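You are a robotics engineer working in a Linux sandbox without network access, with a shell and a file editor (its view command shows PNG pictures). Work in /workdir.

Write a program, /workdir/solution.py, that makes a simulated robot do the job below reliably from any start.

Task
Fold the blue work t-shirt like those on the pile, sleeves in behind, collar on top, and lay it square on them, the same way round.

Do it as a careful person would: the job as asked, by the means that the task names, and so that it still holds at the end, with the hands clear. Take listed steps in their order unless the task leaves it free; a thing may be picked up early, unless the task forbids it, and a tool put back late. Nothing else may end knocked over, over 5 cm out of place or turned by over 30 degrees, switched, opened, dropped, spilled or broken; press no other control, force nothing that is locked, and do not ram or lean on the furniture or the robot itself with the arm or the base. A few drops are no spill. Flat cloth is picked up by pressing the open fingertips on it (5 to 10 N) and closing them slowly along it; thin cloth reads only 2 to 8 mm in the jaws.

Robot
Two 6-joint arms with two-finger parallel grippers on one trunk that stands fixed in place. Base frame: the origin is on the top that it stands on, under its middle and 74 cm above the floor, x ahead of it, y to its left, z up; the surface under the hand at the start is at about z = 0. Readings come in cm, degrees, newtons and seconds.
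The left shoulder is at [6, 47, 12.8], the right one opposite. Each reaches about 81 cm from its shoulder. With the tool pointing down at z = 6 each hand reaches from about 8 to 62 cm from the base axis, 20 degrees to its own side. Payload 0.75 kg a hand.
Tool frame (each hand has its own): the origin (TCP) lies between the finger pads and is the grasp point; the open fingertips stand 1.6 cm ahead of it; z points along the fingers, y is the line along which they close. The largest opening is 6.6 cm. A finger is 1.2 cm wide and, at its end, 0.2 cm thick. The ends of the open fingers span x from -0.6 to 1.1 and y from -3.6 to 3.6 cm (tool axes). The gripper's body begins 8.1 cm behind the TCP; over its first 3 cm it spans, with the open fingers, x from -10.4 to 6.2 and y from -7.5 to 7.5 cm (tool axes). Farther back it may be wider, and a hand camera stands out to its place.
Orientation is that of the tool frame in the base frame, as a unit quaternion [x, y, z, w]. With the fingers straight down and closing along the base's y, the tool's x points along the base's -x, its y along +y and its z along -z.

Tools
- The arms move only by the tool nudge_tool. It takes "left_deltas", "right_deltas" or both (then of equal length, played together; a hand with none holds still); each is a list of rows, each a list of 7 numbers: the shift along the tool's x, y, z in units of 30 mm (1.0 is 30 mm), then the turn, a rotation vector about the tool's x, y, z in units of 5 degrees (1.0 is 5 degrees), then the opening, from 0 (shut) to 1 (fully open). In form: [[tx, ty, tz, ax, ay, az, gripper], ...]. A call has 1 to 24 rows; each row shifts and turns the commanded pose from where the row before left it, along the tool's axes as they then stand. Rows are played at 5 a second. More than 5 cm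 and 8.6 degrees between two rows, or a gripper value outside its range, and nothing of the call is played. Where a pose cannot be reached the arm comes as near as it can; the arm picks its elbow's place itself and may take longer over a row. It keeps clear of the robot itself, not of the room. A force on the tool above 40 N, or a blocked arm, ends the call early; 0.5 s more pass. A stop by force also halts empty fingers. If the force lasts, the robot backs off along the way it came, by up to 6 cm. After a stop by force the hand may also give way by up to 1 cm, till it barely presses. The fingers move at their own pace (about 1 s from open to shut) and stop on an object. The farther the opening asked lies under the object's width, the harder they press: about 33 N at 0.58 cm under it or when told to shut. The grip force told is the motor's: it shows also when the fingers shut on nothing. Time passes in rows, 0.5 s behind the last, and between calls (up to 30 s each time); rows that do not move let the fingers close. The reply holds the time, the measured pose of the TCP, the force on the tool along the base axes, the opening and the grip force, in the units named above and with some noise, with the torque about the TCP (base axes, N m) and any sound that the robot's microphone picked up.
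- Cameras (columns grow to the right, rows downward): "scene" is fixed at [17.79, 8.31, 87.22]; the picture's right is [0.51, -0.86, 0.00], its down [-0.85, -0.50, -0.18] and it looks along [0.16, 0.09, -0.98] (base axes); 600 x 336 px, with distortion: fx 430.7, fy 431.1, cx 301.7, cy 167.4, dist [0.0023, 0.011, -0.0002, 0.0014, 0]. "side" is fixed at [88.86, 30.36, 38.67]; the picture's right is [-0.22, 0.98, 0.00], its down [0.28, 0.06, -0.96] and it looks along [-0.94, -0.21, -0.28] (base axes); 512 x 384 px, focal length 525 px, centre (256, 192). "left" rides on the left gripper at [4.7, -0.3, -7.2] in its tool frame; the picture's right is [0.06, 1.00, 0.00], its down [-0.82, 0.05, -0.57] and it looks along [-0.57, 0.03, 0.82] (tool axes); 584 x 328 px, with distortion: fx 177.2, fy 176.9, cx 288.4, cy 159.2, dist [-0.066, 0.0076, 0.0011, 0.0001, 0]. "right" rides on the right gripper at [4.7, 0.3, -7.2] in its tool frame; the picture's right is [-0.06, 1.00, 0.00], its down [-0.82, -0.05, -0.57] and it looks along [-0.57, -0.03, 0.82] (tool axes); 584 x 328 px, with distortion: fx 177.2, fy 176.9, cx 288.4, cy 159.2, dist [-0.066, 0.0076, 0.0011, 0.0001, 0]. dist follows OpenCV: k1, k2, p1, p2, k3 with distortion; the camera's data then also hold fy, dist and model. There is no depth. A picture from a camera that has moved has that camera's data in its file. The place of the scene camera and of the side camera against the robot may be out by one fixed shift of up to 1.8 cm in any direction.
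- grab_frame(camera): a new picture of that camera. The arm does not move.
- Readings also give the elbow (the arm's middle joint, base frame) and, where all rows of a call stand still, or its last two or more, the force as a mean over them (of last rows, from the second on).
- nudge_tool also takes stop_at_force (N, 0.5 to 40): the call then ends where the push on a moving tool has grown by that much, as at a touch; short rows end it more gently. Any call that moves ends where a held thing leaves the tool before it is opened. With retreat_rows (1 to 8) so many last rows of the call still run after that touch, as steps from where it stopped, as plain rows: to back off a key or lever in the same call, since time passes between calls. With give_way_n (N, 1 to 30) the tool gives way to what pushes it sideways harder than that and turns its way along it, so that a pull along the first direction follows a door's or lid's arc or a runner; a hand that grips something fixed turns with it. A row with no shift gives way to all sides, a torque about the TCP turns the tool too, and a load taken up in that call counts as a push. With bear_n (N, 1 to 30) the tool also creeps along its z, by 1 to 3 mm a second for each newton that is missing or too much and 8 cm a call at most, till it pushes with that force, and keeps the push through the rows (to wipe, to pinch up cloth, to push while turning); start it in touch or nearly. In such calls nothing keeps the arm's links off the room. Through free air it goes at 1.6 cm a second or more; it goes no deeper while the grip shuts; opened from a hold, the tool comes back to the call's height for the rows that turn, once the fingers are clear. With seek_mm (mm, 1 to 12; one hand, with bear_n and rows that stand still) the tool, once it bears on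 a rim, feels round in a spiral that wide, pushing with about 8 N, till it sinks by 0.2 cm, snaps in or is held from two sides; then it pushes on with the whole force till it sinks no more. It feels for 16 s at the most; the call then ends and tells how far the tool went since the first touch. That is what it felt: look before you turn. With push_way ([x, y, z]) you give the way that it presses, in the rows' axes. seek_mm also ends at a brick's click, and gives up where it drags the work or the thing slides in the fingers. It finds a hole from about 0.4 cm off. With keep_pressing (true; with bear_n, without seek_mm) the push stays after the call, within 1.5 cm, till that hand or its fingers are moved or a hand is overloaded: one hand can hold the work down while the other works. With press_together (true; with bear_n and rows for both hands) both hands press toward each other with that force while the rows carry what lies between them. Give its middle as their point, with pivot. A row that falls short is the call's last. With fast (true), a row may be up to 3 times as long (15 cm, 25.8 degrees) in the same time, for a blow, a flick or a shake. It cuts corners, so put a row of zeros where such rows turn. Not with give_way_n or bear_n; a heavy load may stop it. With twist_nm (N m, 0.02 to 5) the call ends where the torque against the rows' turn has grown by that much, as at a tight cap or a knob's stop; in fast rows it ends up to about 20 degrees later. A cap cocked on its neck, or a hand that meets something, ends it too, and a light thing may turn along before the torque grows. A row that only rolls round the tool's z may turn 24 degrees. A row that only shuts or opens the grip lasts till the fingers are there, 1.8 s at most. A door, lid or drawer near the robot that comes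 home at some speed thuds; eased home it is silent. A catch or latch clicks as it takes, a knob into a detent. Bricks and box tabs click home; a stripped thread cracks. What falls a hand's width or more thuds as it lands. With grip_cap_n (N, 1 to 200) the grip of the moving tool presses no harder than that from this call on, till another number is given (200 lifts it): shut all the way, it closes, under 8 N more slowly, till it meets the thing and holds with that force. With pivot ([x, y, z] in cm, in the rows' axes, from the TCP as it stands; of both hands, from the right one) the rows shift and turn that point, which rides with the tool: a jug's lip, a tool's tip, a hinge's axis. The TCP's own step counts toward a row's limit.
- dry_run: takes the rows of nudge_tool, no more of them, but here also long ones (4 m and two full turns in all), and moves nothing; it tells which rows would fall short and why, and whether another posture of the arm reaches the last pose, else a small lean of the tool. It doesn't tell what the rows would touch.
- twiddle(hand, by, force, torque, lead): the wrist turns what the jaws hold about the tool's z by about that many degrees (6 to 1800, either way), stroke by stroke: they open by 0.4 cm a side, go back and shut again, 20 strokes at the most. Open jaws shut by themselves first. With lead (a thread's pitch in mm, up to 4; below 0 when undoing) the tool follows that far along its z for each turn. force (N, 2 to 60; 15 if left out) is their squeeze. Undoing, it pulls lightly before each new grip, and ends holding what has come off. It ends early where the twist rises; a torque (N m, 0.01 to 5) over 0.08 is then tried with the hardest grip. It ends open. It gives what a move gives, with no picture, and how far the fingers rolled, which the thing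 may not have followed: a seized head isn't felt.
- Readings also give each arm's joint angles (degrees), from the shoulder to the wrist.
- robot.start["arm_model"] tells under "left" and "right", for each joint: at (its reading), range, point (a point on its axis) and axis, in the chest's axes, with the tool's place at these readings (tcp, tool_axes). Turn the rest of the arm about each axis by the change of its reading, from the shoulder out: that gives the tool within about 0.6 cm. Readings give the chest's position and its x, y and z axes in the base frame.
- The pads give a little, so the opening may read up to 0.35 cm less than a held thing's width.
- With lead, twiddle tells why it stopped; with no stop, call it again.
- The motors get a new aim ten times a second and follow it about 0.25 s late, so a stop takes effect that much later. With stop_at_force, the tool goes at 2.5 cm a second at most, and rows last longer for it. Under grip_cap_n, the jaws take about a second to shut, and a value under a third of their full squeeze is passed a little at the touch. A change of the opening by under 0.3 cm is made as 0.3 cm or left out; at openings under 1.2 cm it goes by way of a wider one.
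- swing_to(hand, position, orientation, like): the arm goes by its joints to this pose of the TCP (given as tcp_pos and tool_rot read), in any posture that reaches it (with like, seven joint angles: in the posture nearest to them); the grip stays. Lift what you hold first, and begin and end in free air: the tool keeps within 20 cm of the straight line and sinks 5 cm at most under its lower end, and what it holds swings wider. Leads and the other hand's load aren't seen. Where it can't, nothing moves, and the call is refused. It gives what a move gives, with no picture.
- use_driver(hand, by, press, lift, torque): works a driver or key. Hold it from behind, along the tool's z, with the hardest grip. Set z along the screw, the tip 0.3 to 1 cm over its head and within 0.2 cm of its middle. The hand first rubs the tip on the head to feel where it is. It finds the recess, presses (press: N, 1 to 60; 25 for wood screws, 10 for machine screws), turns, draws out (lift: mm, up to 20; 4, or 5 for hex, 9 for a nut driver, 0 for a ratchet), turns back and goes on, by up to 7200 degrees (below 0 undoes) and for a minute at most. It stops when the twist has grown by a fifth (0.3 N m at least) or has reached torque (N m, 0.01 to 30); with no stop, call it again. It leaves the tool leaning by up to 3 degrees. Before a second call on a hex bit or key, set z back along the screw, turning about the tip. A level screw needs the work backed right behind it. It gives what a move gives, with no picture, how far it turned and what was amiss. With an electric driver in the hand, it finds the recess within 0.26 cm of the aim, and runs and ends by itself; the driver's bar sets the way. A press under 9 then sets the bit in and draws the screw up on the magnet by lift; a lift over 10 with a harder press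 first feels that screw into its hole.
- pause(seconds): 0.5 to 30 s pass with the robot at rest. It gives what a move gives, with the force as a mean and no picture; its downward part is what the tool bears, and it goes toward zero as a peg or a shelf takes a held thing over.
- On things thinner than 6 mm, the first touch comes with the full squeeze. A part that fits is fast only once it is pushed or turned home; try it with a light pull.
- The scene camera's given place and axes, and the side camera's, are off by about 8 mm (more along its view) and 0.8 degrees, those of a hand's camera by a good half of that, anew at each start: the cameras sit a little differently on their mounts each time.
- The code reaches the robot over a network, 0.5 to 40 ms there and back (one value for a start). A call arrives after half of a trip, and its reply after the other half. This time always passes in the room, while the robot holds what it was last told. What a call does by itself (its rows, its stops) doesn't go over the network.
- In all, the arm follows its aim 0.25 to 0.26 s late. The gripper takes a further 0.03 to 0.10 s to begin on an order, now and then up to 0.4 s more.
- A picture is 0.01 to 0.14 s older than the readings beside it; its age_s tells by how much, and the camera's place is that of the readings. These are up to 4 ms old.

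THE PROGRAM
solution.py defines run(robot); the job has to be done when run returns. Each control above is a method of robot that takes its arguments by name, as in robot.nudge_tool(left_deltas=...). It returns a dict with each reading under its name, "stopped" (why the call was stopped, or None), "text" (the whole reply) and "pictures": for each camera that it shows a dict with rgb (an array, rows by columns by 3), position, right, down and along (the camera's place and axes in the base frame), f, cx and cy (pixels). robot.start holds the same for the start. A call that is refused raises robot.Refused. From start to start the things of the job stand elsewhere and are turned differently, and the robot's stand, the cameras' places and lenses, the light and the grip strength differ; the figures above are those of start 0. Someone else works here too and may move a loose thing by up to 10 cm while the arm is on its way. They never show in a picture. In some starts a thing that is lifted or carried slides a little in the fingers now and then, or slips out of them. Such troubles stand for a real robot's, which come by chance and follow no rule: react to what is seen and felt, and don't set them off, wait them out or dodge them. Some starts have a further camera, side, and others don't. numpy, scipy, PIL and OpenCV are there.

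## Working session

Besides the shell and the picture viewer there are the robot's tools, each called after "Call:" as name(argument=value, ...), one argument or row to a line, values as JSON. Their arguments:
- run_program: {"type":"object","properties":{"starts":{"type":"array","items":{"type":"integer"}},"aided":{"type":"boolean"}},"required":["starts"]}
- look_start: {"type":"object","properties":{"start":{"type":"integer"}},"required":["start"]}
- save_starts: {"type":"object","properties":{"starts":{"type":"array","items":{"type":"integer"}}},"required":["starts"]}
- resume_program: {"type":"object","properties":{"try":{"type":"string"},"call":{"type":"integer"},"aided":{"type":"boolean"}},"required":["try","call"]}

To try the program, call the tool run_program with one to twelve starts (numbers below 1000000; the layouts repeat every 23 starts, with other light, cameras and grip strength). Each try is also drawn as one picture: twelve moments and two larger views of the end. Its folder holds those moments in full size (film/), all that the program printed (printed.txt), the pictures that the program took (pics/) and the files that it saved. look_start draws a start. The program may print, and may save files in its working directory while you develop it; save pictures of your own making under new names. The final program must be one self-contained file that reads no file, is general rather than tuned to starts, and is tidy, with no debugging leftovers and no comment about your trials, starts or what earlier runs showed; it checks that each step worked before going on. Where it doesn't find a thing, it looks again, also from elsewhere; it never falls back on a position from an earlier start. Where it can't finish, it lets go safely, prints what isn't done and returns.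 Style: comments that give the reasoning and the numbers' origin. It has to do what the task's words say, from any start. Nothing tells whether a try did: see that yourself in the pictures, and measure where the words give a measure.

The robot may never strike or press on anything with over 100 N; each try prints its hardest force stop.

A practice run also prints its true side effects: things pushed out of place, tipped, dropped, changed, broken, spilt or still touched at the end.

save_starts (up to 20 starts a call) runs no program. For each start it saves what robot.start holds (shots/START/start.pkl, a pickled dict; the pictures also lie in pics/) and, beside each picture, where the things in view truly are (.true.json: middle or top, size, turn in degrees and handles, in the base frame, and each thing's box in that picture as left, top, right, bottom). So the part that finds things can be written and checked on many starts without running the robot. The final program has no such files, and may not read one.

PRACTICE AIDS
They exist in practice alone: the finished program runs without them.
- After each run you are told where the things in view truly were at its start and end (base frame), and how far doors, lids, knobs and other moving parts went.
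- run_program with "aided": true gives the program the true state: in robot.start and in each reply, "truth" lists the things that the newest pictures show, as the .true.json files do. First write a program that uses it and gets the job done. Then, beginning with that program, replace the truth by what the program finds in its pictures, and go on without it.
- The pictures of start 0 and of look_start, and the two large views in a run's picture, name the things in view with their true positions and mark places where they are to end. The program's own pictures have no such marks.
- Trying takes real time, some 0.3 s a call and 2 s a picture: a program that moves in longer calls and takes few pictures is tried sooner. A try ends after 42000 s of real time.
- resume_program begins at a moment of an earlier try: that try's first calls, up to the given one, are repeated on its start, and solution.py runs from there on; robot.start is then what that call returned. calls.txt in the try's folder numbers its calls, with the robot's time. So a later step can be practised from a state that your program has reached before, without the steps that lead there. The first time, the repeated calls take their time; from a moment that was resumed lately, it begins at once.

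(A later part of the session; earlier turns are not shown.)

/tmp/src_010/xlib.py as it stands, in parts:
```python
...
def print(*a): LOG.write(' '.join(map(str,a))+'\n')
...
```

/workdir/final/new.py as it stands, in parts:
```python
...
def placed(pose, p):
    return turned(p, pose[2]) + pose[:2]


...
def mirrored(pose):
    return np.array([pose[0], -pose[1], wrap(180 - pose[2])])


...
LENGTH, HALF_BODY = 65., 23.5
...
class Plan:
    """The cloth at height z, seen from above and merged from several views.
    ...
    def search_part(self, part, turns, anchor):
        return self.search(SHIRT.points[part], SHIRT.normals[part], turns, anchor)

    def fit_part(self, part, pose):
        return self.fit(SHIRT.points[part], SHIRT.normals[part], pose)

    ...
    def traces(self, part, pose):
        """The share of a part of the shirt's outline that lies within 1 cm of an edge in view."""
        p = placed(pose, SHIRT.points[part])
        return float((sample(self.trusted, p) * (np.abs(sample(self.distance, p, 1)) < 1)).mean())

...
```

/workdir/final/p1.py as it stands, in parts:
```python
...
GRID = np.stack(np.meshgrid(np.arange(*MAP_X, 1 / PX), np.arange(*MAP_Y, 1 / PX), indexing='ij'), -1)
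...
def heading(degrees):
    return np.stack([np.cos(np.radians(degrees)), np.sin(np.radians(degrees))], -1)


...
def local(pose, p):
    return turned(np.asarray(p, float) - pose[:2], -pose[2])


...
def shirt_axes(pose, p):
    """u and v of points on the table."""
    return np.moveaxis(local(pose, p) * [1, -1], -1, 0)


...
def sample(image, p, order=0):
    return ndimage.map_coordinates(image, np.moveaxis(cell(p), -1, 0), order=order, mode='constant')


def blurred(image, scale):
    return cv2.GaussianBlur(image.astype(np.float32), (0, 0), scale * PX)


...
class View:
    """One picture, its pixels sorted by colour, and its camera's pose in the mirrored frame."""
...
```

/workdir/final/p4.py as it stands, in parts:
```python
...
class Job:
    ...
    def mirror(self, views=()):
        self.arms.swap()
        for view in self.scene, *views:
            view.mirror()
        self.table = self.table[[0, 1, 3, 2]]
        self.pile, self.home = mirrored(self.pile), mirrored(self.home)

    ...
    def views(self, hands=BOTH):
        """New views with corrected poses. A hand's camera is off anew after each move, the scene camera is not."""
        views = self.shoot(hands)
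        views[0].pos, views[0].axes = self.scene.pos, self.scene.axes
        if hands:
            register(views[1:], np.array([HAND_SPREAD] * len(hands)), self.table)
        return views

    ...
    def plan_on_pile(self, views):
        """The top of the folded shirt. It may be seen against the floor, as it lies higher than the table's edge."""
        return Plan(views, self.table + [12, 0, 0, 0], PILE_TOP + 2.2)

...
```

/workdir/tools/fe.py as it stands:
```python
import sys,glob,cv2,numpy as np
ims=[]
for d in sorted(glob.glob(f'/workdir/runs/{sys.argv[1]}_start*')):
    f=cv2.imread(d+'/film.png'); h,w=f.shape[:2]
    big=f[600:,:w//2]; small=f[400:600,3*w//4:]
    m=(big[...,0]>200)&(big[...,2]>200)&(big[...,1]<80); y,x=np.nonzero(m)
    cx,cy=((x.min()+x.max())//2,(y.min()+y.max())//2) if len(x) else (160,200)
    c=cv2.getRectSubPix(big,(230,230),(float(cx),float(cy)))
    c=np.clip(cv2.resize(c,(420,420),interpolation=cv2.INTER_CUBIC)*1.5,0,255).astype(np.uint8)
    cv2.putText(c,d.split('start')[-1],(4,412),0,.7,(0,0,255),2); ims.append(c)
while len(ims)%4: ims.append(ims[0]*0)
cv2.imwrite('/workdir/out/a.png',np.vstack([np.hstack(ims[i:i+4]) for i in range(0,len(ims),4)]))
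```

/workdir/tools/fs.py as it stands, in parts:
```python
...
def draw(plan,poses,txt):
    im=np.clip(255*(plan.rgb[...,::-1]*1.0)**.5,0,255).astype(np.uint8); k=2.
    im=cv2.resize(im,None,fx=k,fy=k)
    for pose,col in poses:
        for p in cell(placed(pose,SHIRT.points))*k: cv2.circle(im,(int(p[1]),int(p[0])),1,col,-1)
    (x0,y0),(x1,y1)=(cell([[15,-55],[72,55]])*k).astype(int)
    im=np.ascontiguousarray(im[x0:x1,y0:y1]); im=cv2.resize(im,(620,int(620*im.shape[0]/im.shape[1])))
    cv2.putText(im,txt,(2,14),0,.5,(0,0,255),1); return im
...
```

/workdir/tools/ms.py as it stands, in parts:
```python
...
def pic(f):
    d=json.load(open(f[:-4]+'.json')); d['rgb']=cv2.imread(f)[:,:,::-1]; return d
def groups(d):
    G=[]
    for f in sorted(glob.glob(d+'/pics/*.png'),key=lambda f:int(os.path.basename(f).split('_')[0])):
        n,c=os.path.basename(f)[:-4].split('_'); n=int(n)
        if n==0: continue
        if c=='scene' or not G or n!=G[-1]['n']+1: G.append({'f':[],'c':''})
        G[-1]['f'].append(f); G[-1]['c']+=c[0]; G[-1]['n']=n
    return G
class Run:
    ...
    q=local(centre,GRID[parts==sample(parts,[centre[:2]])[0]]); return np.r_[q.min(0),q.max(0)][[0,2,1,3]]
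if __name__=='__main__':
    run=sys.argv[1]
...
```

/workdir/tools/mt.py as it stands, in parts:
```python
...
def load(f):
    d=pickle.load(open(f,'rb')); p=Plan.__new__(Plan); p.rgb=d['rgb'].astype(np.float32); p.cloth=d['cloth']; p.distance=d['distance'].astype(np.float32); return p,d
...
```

View /workdir/out/a.png

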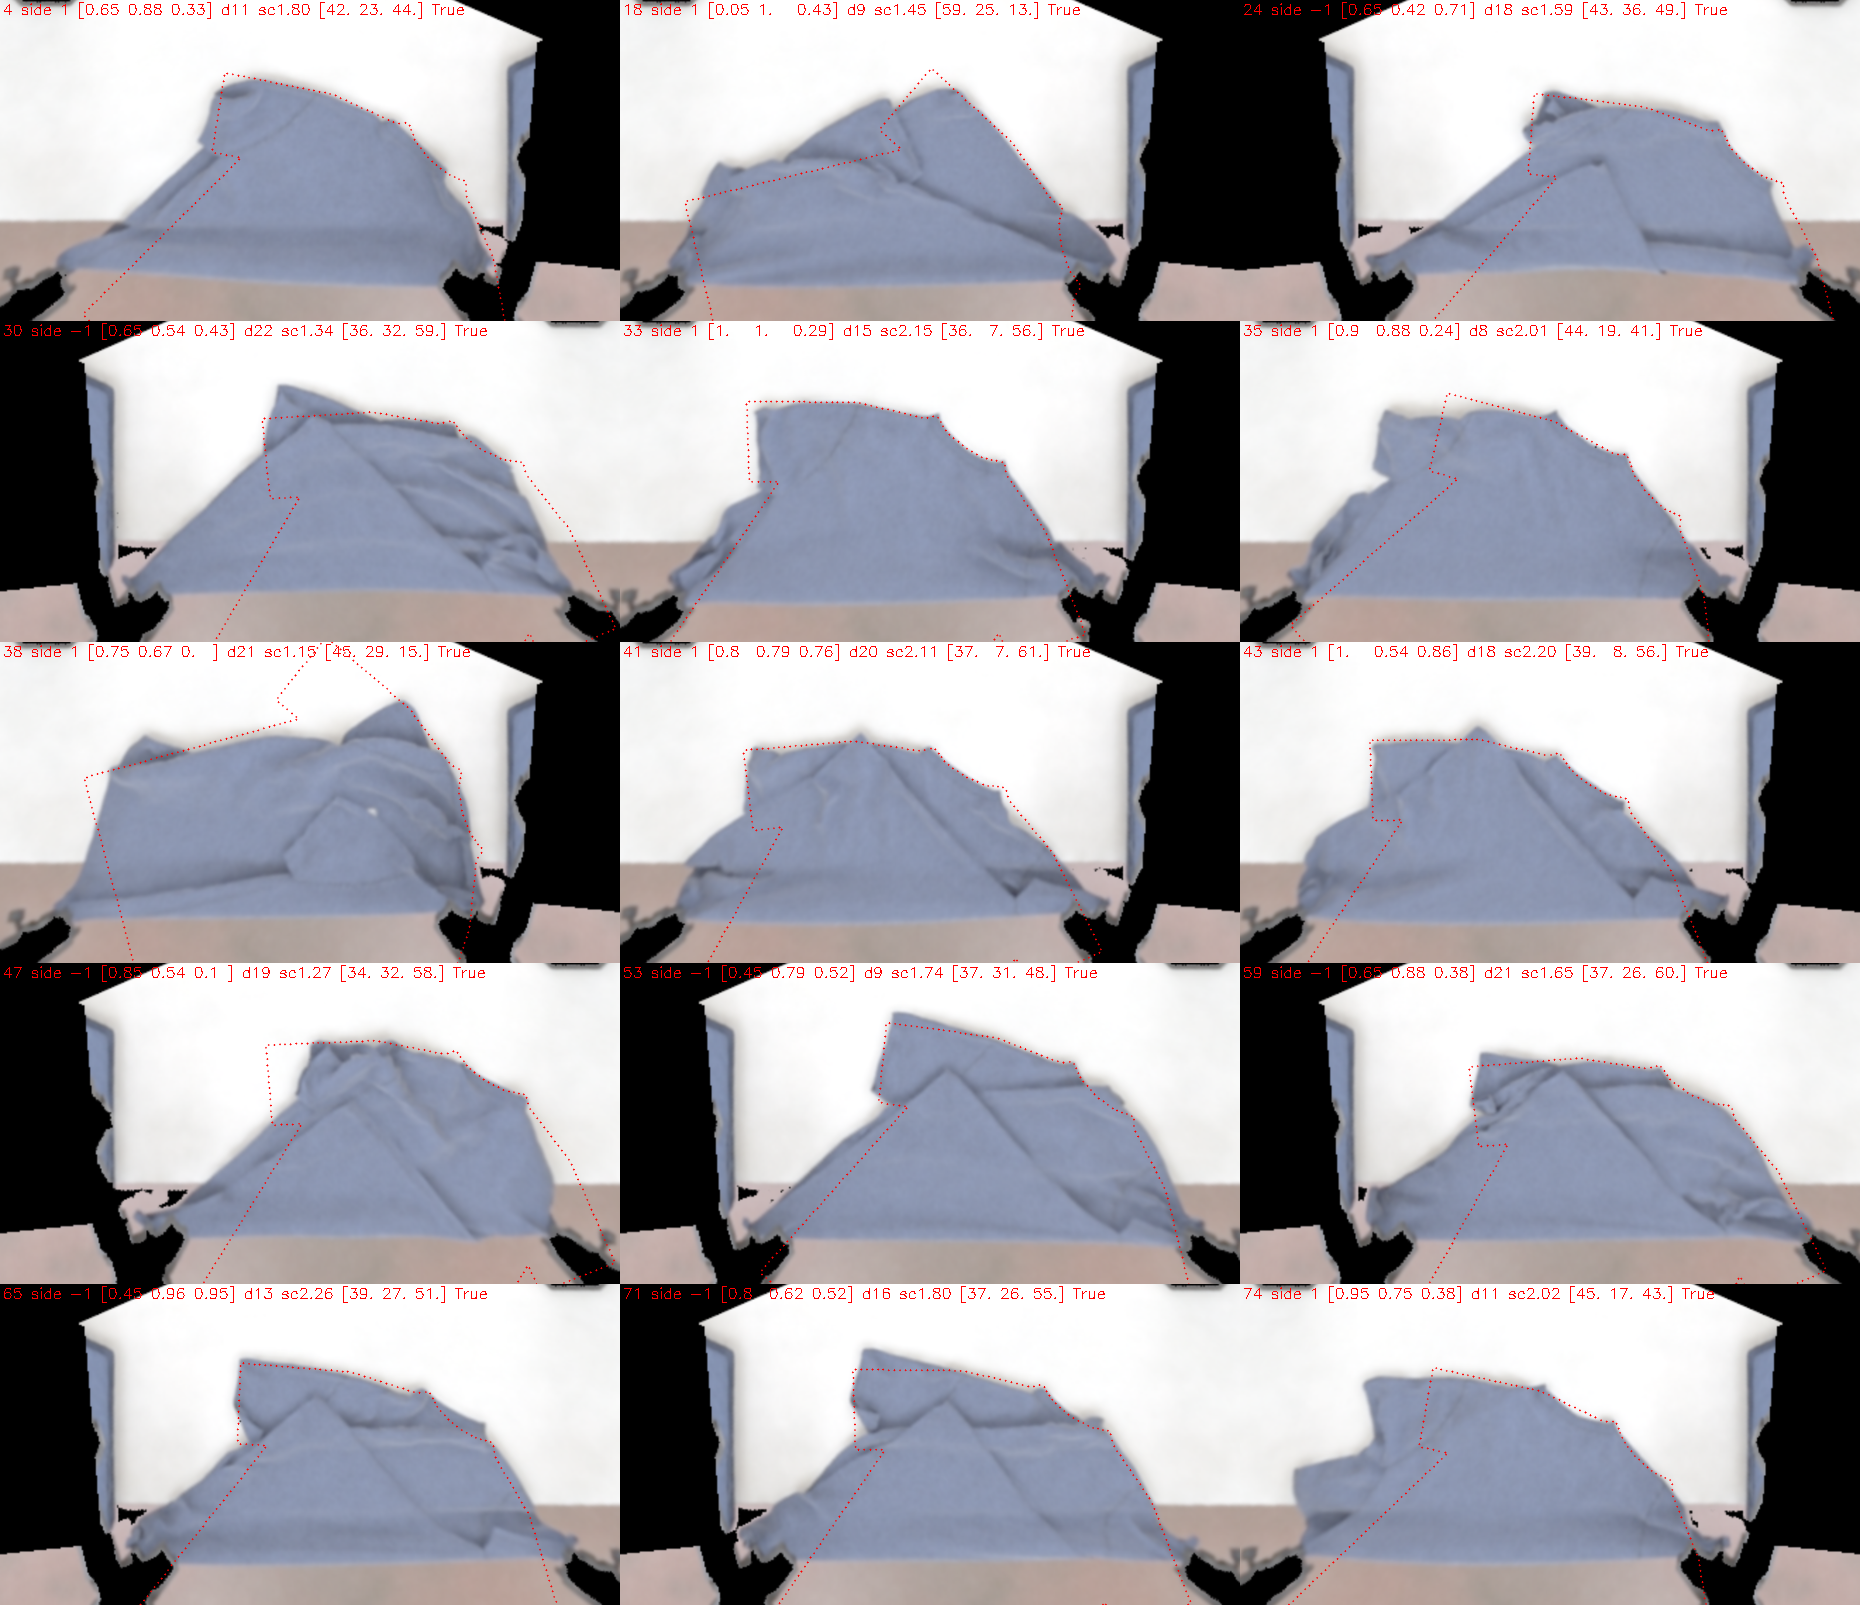

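View /workdir/out/b.png

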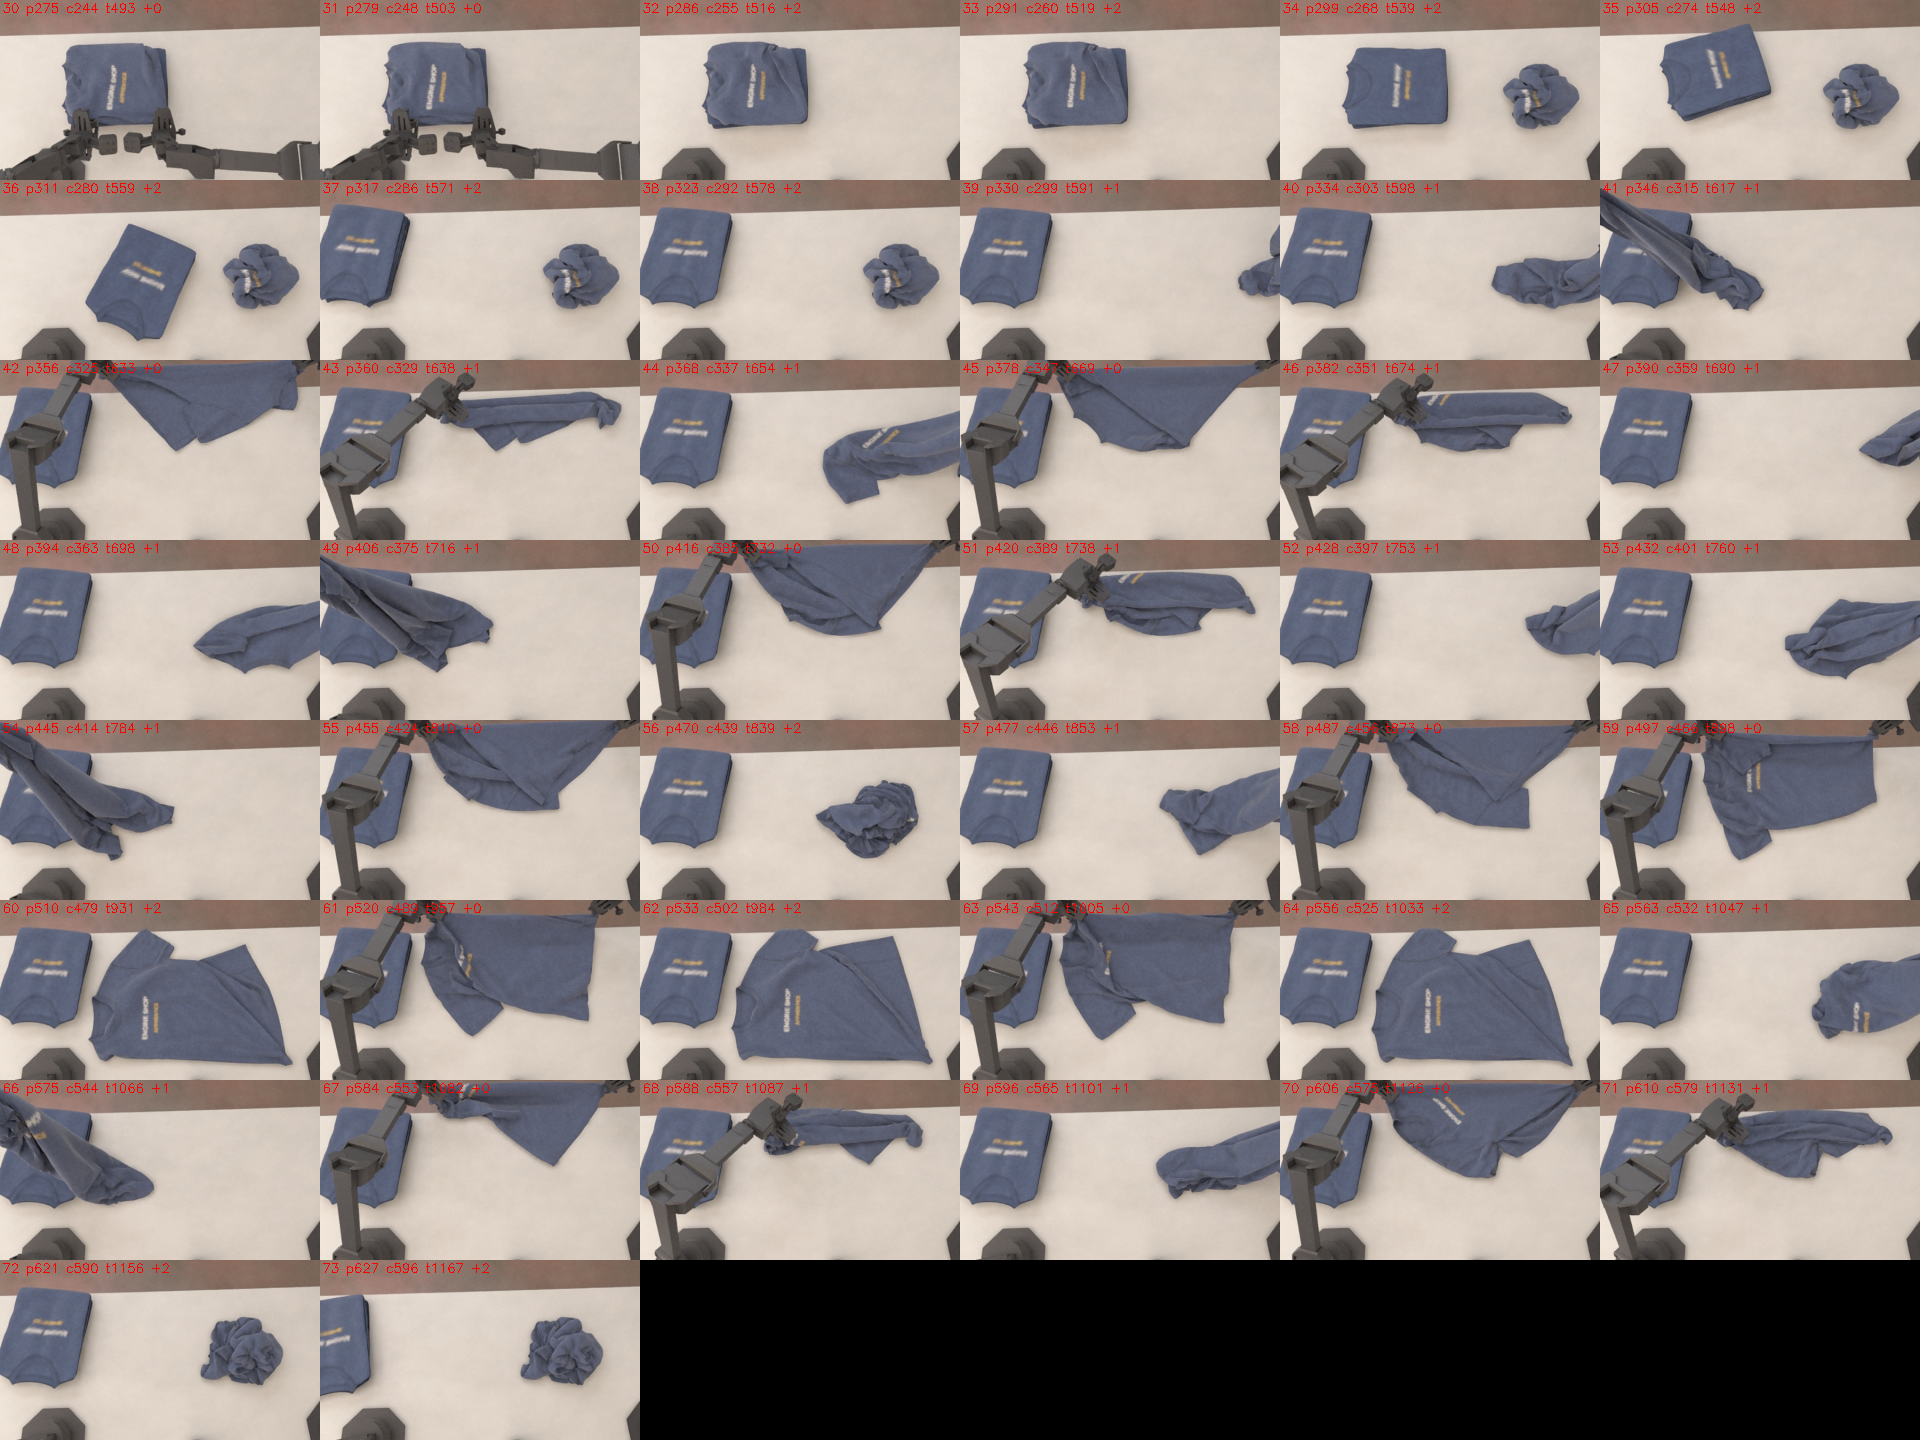

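```bash
cd /workdir/tools; cat > ft.py <<'EOF'
"""ft.py RUN...: free_shoulder's best fit on every trail that was rejected"""
from fs import *
out=[]
for run in sys.argv[1:]:
  for d in sorted(glob.glob(f'/workdir/keep/{run}_start*')):
    st=d.split('start')[-1]; G=groups(d)
    ks=[k for k in range(len(G)-1) if G[k]['c']=='s' and len(G[k+1]['c'])==2 and G[k+1]['n']-G[k]['n']<=6]
    if not ks: continue
    try: R=Run(run,st)
    except Exception as e: print(st,e); continue
    s=np.sign(R.home[1]); pile=np.array([39,54*s,R.home[2]]) if abs(R.home[1])<49 else R.home
    for n,k in enumerate(ks):
        cands=[]
        for side in 1,-1:
            v=R.views(k)[:1]; table=R.table; pl=pile
            if side<0: v[0].mirror(); table=table[[0,1,3,2]]; pl=mirrored(pile)
            plan=Plan(v,table,.4,pl); held=np.array([min(np.nan_to_num(table[0],nan=70)+7,67),-6*np.sign(pl[1])-37])
            corner=np.array([2-HALF_BODY,2-LENGTH]); pieces=(np.abs(U)<9)&(V<5),(U<-9)&(U>-30)&(V<14),(U<-29)&(V>12)&(V<27)
            for turns in range(30,51,5),range(55,66,5):
                pose=plan.search_part((U<9)&(V<40),turns,(corner,held,15)); pose=plan.fit_part((U<8)&(U>-30)&(V<14),pose)[0]
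                t=np.array([plan.traces(p,pose) for p in pieces]); dd=np.linalg.norm(placed(pose,corner)-held); sc=t.sum()-.02*max(dd-8,0)
                cands.append((sc*(33<pose[2]<67),t,dd,pose,plan))
        sc,t,dd,pose,plan=max(cands,key=lambda c:c[0])
        im=draw(plan,[(pose,(0,0,255))],''); im=cv2.resize(im[30:,30:-30],(320,165),interpolation=cv2.INTER_AREA)
        cv2.putText(im,f'{st}.{n} {sc:.2f} {t[0]:.2f} {t[1]:.2f} d{dd:.0f}',(40,12),0,.45,(0,0,255),1)
        out.append((sc,t,dd,run,st,n,im))
pickle.dump(out,open(f'/tmp/ft_{sys.argv[1]}.pkl','wb'))
EOF
(timeout 280 python ft.py 036 030 &) ; timeout 280 python ft.py 035 031; while pgrep -f "ft.py 036" >/dev/null && [ ! -f /tmp/ft_036.pkl ]; do sleep 2; done
python - <<'EOF'
import pickle,cv2,numpy as np,collections
o=pickle.load(open('/tmp/ft_036.pkl','rb'))+pickle.load(open('/tmp/ft_035.pkl','rb'))
print(collections.Counter(x[3] for x in o))
for r in('030','031','035','036'): print(r,dict(collections.Counter(x[4] for x in o if x[3]==r)))
o.sort(key=lambda x:-x[0]); print(len(o),[sum(x[0]>t for x in o) for t in(2,1.8,1.6,1.4,1.2)])
for name,part in(('a',o[:54]),('b',o[54:120])):
    ims=[x[-1] for x in part]
    while len(ims)%6: ims.append(ims[0]*0)
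    cv2.imwrite(f'/workdir/out/{name}.png',np.vstack([np.hstack(ims[i:i+6]) for i in range(0,len(ims),6)]))
EOF
```

```text
Counter({'035': 40, '036': 39, '031': 37})
030 {}
031 {'162': 3, '163': 1, '165': 7, '168': 10, '169': 2, '170': 2, '174': 3, '176': 6, '180': 1, '184': 2}
035 {'188': 10, '190': 8, '191': 9, '193': 2, '195': 2, '199': 1, '203': 3, '204': 5}
036 {'205': 8, '208': 2, '210': 4, '212': 1, '215': 21, '219': 1, '221': 2}
116 [np.int64(8), np.int64(29), np.int64(48), np.int64(68), np.int64(84)]
```

View /workdir/out/a.png

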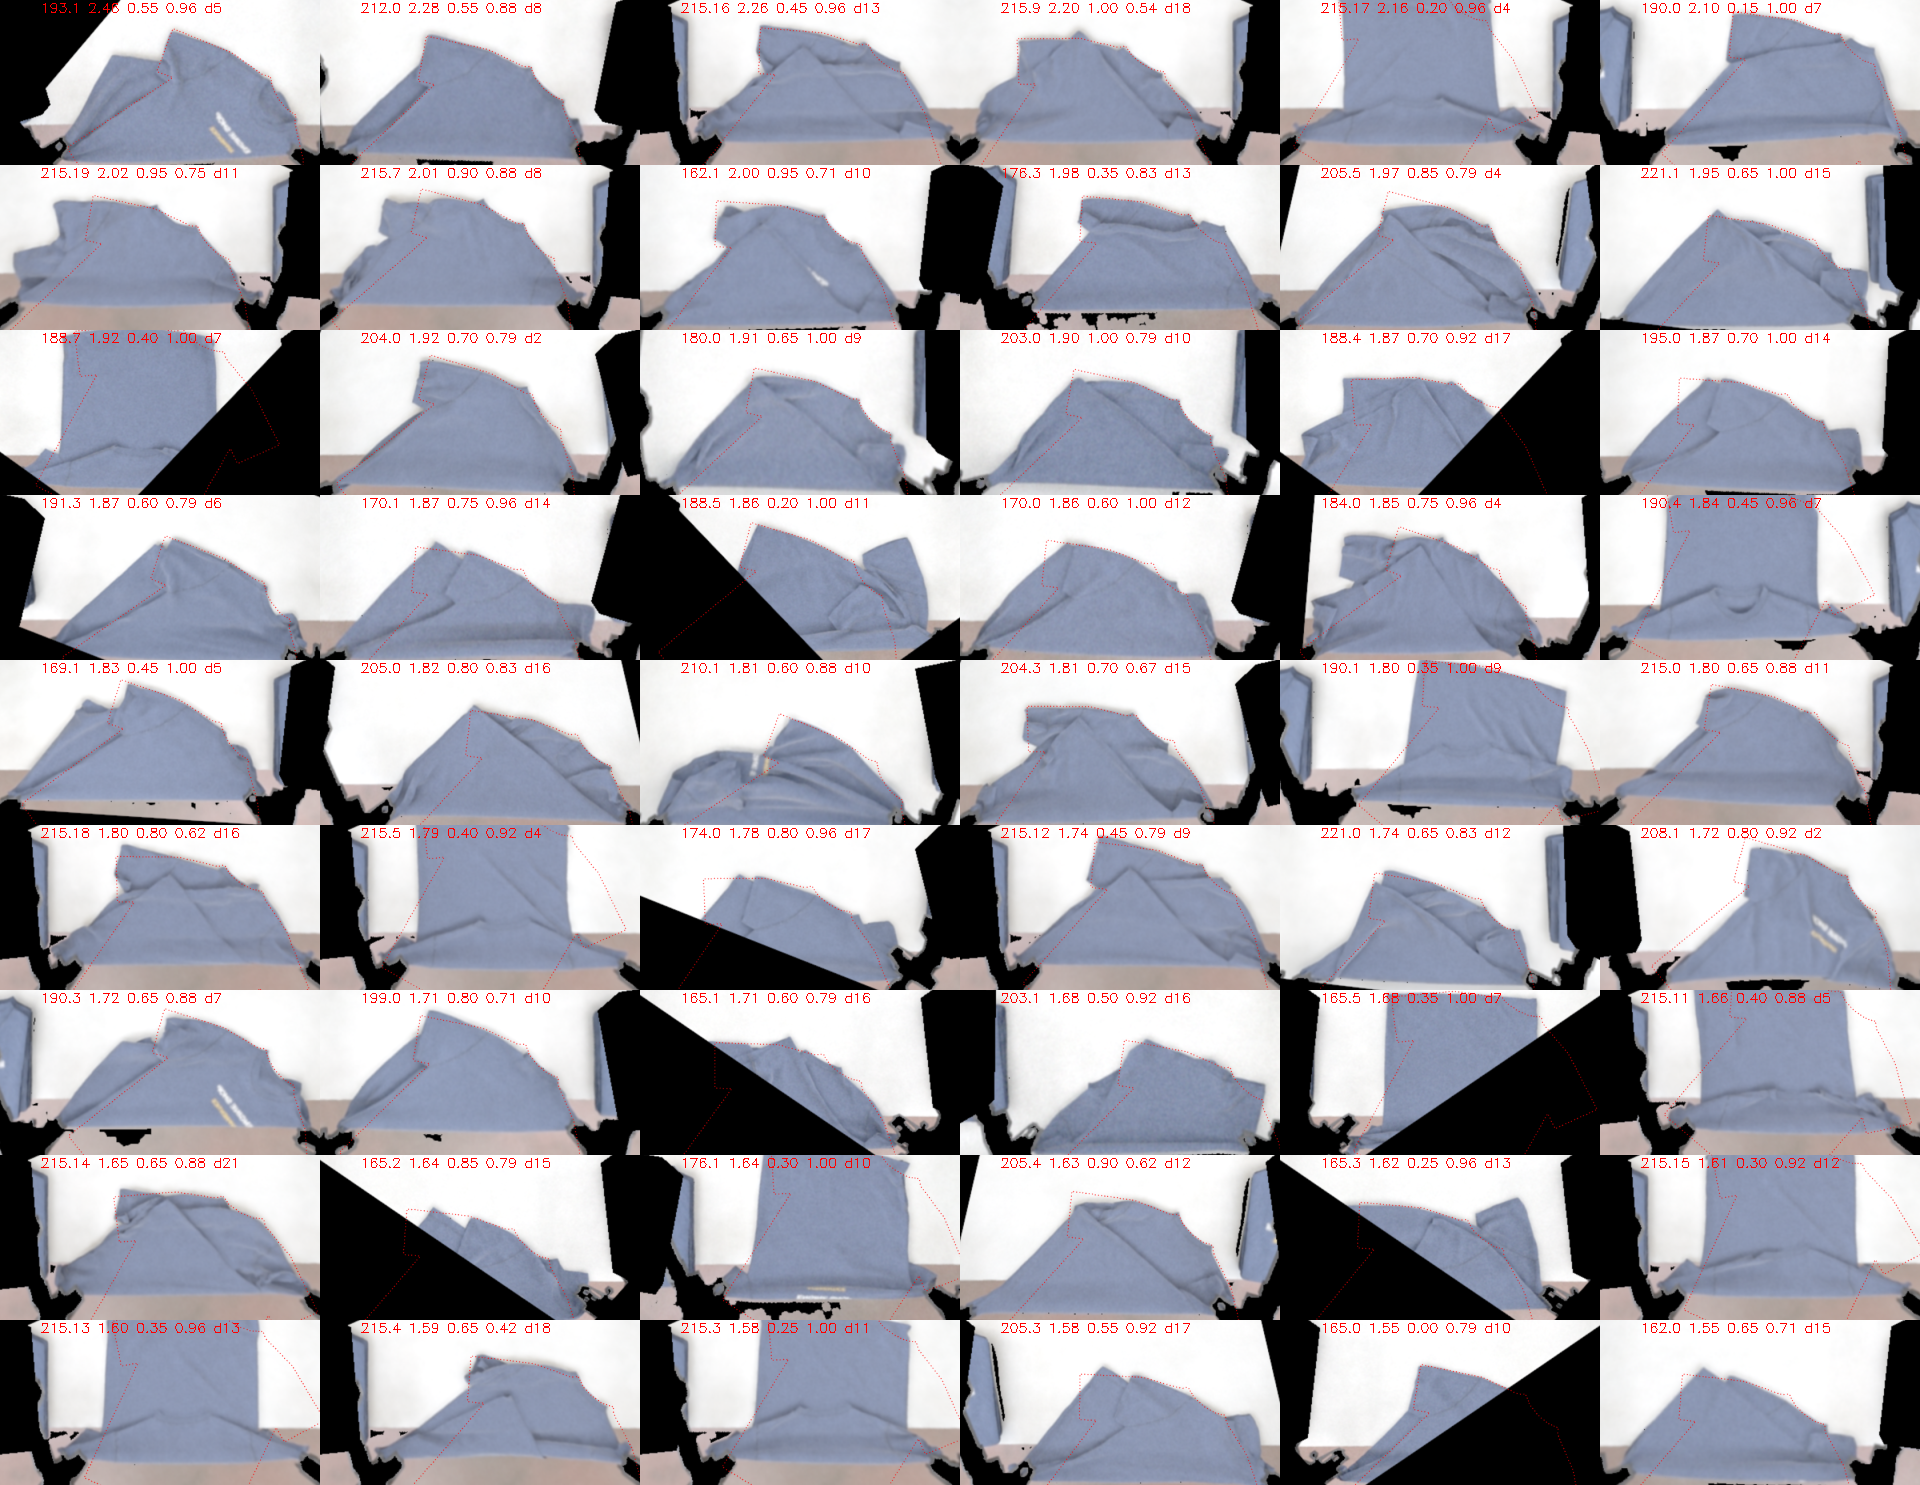

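```bash
cd /workdir/tools; (python ma.py 036 205 206 207 208 210 > /tmp/m1.txt 2>&1 &); python ma.py 036 212 217 219 221 > /tmp/m2.txt 2>&1; while pgrep -f "ma.py 036 205" | grep -v $$ | xargs -r ps -o comm= -p | grep -q python; do sleep 2; done; cat /tmp/m1.txt /tmp/m2.txt | grep -v "     lay" | sed 's/pics.*print-outline//' | paste - - | cut -c1-170; python fe.py 036; python - <<'EOF'
import glob,cv2,numpy as np
ims=[cv2.imread(f) for f in sorted(glob.glob('/workdir/out/f036_*.png'))]
while len(ims)%4: ims.append(ims[0]*0)
cv2.imwrite('/workdir/out/b.png',np.vstack([np.hstack(ims[i:i+4]) for i in range(0,len(ims),4)]))
EOF
```

```text
205a  [ 0.3  0.  -1.5] len 36.2 turn -19 upper 10.8	   => off [-0.9  1.2 -2.1] out [ 0.4 -0.2 -3.8 -0.9] rough 0.093
206a  [-1.  -0.5  1.6] len 36.5 turn -23 upper 10.4	   => off [ 1.3  0.5 -2.3] out [-0.8 -0.3 -5.4 -1. ] rough 0.052
207a  [ 0.2 -0.1 -1.1] len 36.3 turn -23 upper 11.9	   => off [-0.1  0.4  0.3] out [ 0.3  0.3 -2.8 -0.7] rough 0.041
208a  [ 0.2 -0.4 -0.7] len 35.6 turn -26 upper 9.8	   => off [ 1.1 -0.5 -5. ] out [-0.5 -0.8 -6.3 -0.2] rough 0.04
210a  [ 0.1 -0.4  0.4] len 36.2 turn -21 upper 10.5	   => off [-0.5  0.3 -2.7] out [ 0.  -0.1 -2.1 -2. ] rough 0.061
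210b  [ 0.3 -0.4 -0.3] len 36.1 turn -18 upper 10.6	   => off [-1.5  1.4  2.4] out [-0.1  0.2 -3.9 -1.8] rough 0.083
212a  [ 0.4  0.1 -1.2] len 36.5 turn -23 upper 10.9	   => off [ 1.2 -0.2 -5.1] out [-0.5 -0.5 -2.2 -1. ] rough 0.048
217a  [-0.1 -0.6  0.9] len 36.0 turn -22 upper 8.6	   => off [ 2.2 -0.9 -2.8] out [-0.7  0.8 -3.6  0.3] rough 0.053
219a  [-0.3 -0.5  1.7] len 35.9 turn -26 upper 8.8	   => off [ 1.8 -0.4 -3.3] out [-0.6 -1.  -9.5  0.1] rough 0.068
219b  [-0.4 -0.6  0.3] len 37.3 turn -24 upper 12.0	   => off [ 0.7  0.9 -2.5] out [-0.3 -0.9 -4.8 -0.5] rough 0.065
221a  [-1.2  0.1  3.2] len 36.2 turn -27 upper 12.0	   => off [-0.6  0.1  0.9] out [ 0.6 -0.6 -4.1 -0.6] rough 0.101
221b  [-1.2 -0.2  3.8] len 36.2 turn -23 upper 11.3	   => off [-0.6 -0.3 -5. ] out [ 0.  -0.7 -6.5 -0.1] rough 0.051
```

View /workdir/out/b.png

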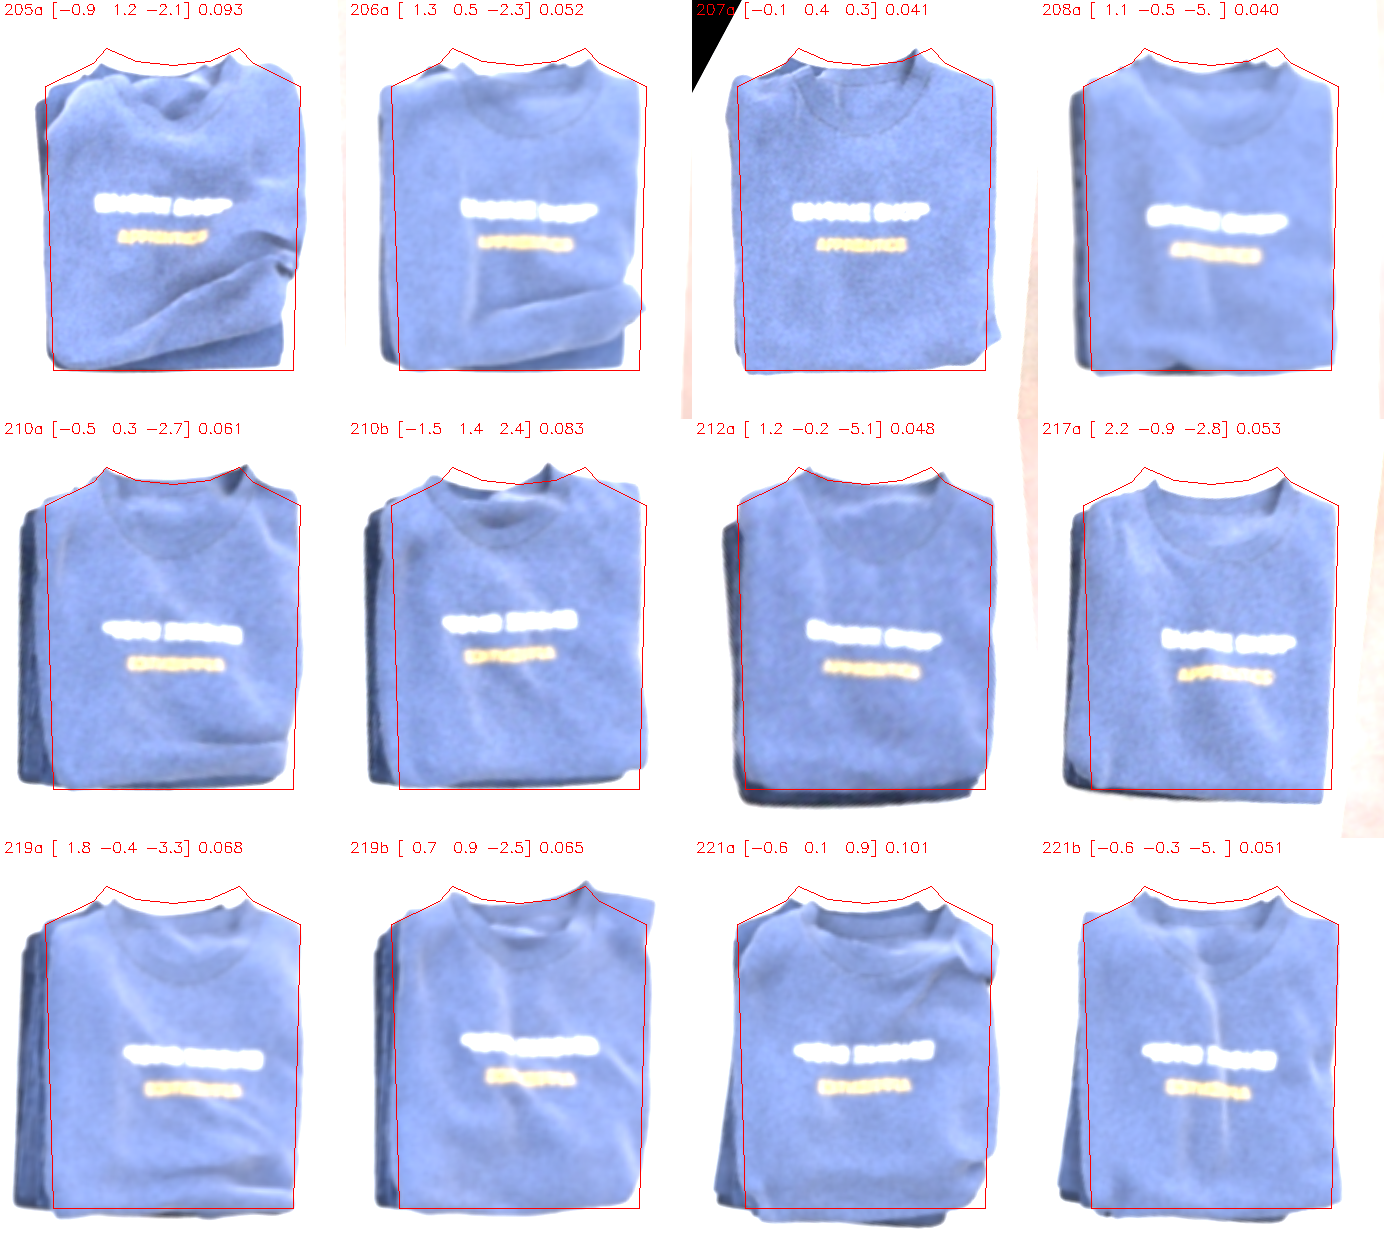

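View /workdir/out/a.png

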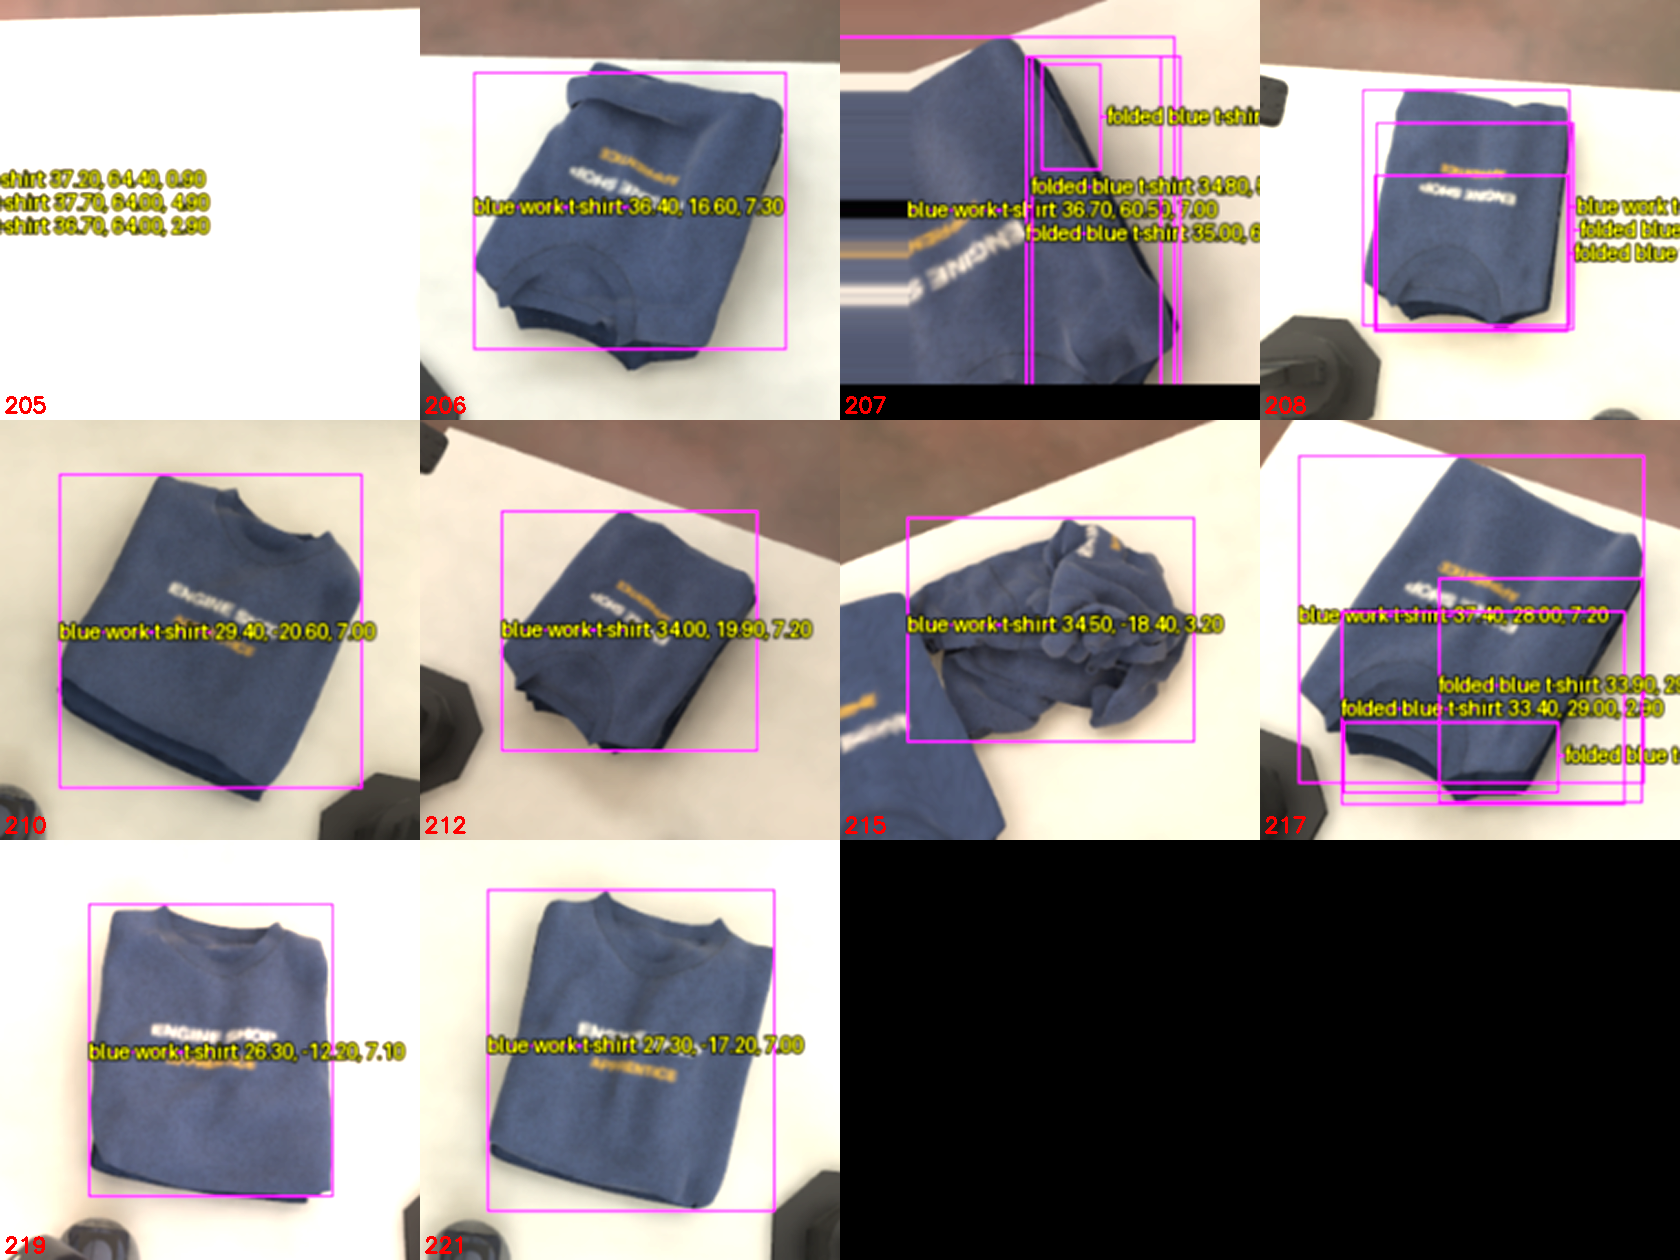

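```bash
cd /workdir/tools; cat > mk2.py <<'EOF'
from ms import *
out=[]
for run in sys.argv[1:]:
  cache={}
  for f in sorted(glob.glob(f'/workdir/out/d{run}_*.pkl')):
    tag=os.path.basename(f)[5:-4]; st=tag[:-1]; D=pickle.load(open(f,'rb'))
    if st not in cache: cache={st:Run(run,st)}
    R=cache[st]; s=D['s']; J=Job.__new__(Job); J.table=R.table[[0,1,3,2]] if s<0 else R.table
    def pl(k):
        v=View(pic(R.G[k]['f'][0]),1); v.pos,v.axes=R.sc.pos,R.sc.axes
        if s<0: v.mirror()
        p=J.plan_on_pile([v]); return dict(rgb=p.rgb,cloth=p.cloth,distance=p.distance.astype(np.float32),eye=v.pos)
    out.append(dict(tag=tag,neck=D['neck'],end=pl(D['j']),bare=pl(D['k']),lay=pl(D['j']-1)))
pickle.dump(out,open(f'/tmp/fold_{sys.argv[1]}.pkl','wb'))
EOF
(python mk2.py 031 &) ; python mk2.py 035 036; sleep 3
cat > rv.py <<'EOF'
from ms import *
from types import SimpleNamespace as NS
F=pickle.load(open('/tmp/fold_031.pkl','rb'))+pickle.load(open('/tmp/fold_035.pkl','rb'))
def rmap(plan,neck,u_from=-12.5,v_from=4):
    u, v = shirt_axes(neck, GRID)
    top = plan.cloth & (plan.distance < -1) & (u > u_from) & (u < 12.5) & (v > v_from) & (v < 33)
    red, shade = plan.rgb[..., 0], np.log(plan.rgb[..., 2] + 1e-3)
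    lettering = top & (v > 12) & (red > 1.4 * np.median(red[top]))
    top &= ~ndimage.binary_dilation(lettering, iterations=3)
    fine, coarse = (blurred(shade * top, scale) / np.maximum(blurred(top, scale), 1e-3) for scale in (.5, 3))
    return np.sqrt(blurred(top * (fine - coarse)**2, 2.5))
def tile(plan,neck,txt,mark=None,k=5.6):
    uu,vv=np.meshgrid(np.arange(-17,17,1/k),np.arange(-2,38,1/k))
    p=neck[:2]+uu[...,None]*heading(neck[2])+vv[...,None]*heading(neck[2]-90)
    b=sample(plan.rgb[...,2],p,1); m=np.median(b[50:170,30:150][b[50:170,30:150]>0.02])
    im=cv2.cvtColor(np.clip(140+260*np.log(b/m+1e-3),0,255).astype(np.uint8),cv2.COLOR_GRAY2BGR)
    cv2.rectangle(im,(int(3*k),int(6*k)),(int(31*k),int(37.4*k)),(0,160,0),1)
    if mark is not None:
        a,c=local(neck,mark); cv2.circle(im,(int((a+17)*k),int((2-c)*k)),10,(0,0,255),1)
    cv2.putText(im,txt,(2,12),0,.45,(0,0,255),1); return im
def sheet(ims,name='a',n=10):
    while len(ims)%n: ims.append(ims[0]*0)
    cv2.imwrite(f'/workdir/out/{name}.png',np.vstack([np.hstack(ims[i:i+n]) for i in range(0,len(ims),n)]))
if __name__=='__main__':
    o=[]
    for f in F:
        p=NS(**f['end']); m=rmap(p,f['neck']); o.append((m.max(),tile(p,f['neck'],f"{f['tag']} {1e3*m.max():.0f}",GRID[np.unravel_index(m.argmax(),m.shape)])))
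    sheet([x[1] for x in sorted(o,key=lambda x:x[0])])
EOF
python rv.py; grep -n "^PX\|^MAP_X\|^GRID" ../final/p1.py
```

```text
37:PX = 4.
38:MAP_X, MAP_Y = (-26., 82.), (-100., 100.)
39:GRID = np.stack(np.meshgrid(np.arange(*MAP_X, 1 / PX), np.arange(*MAP_Y, 1 / PX), indexing='ij'), -1)
```

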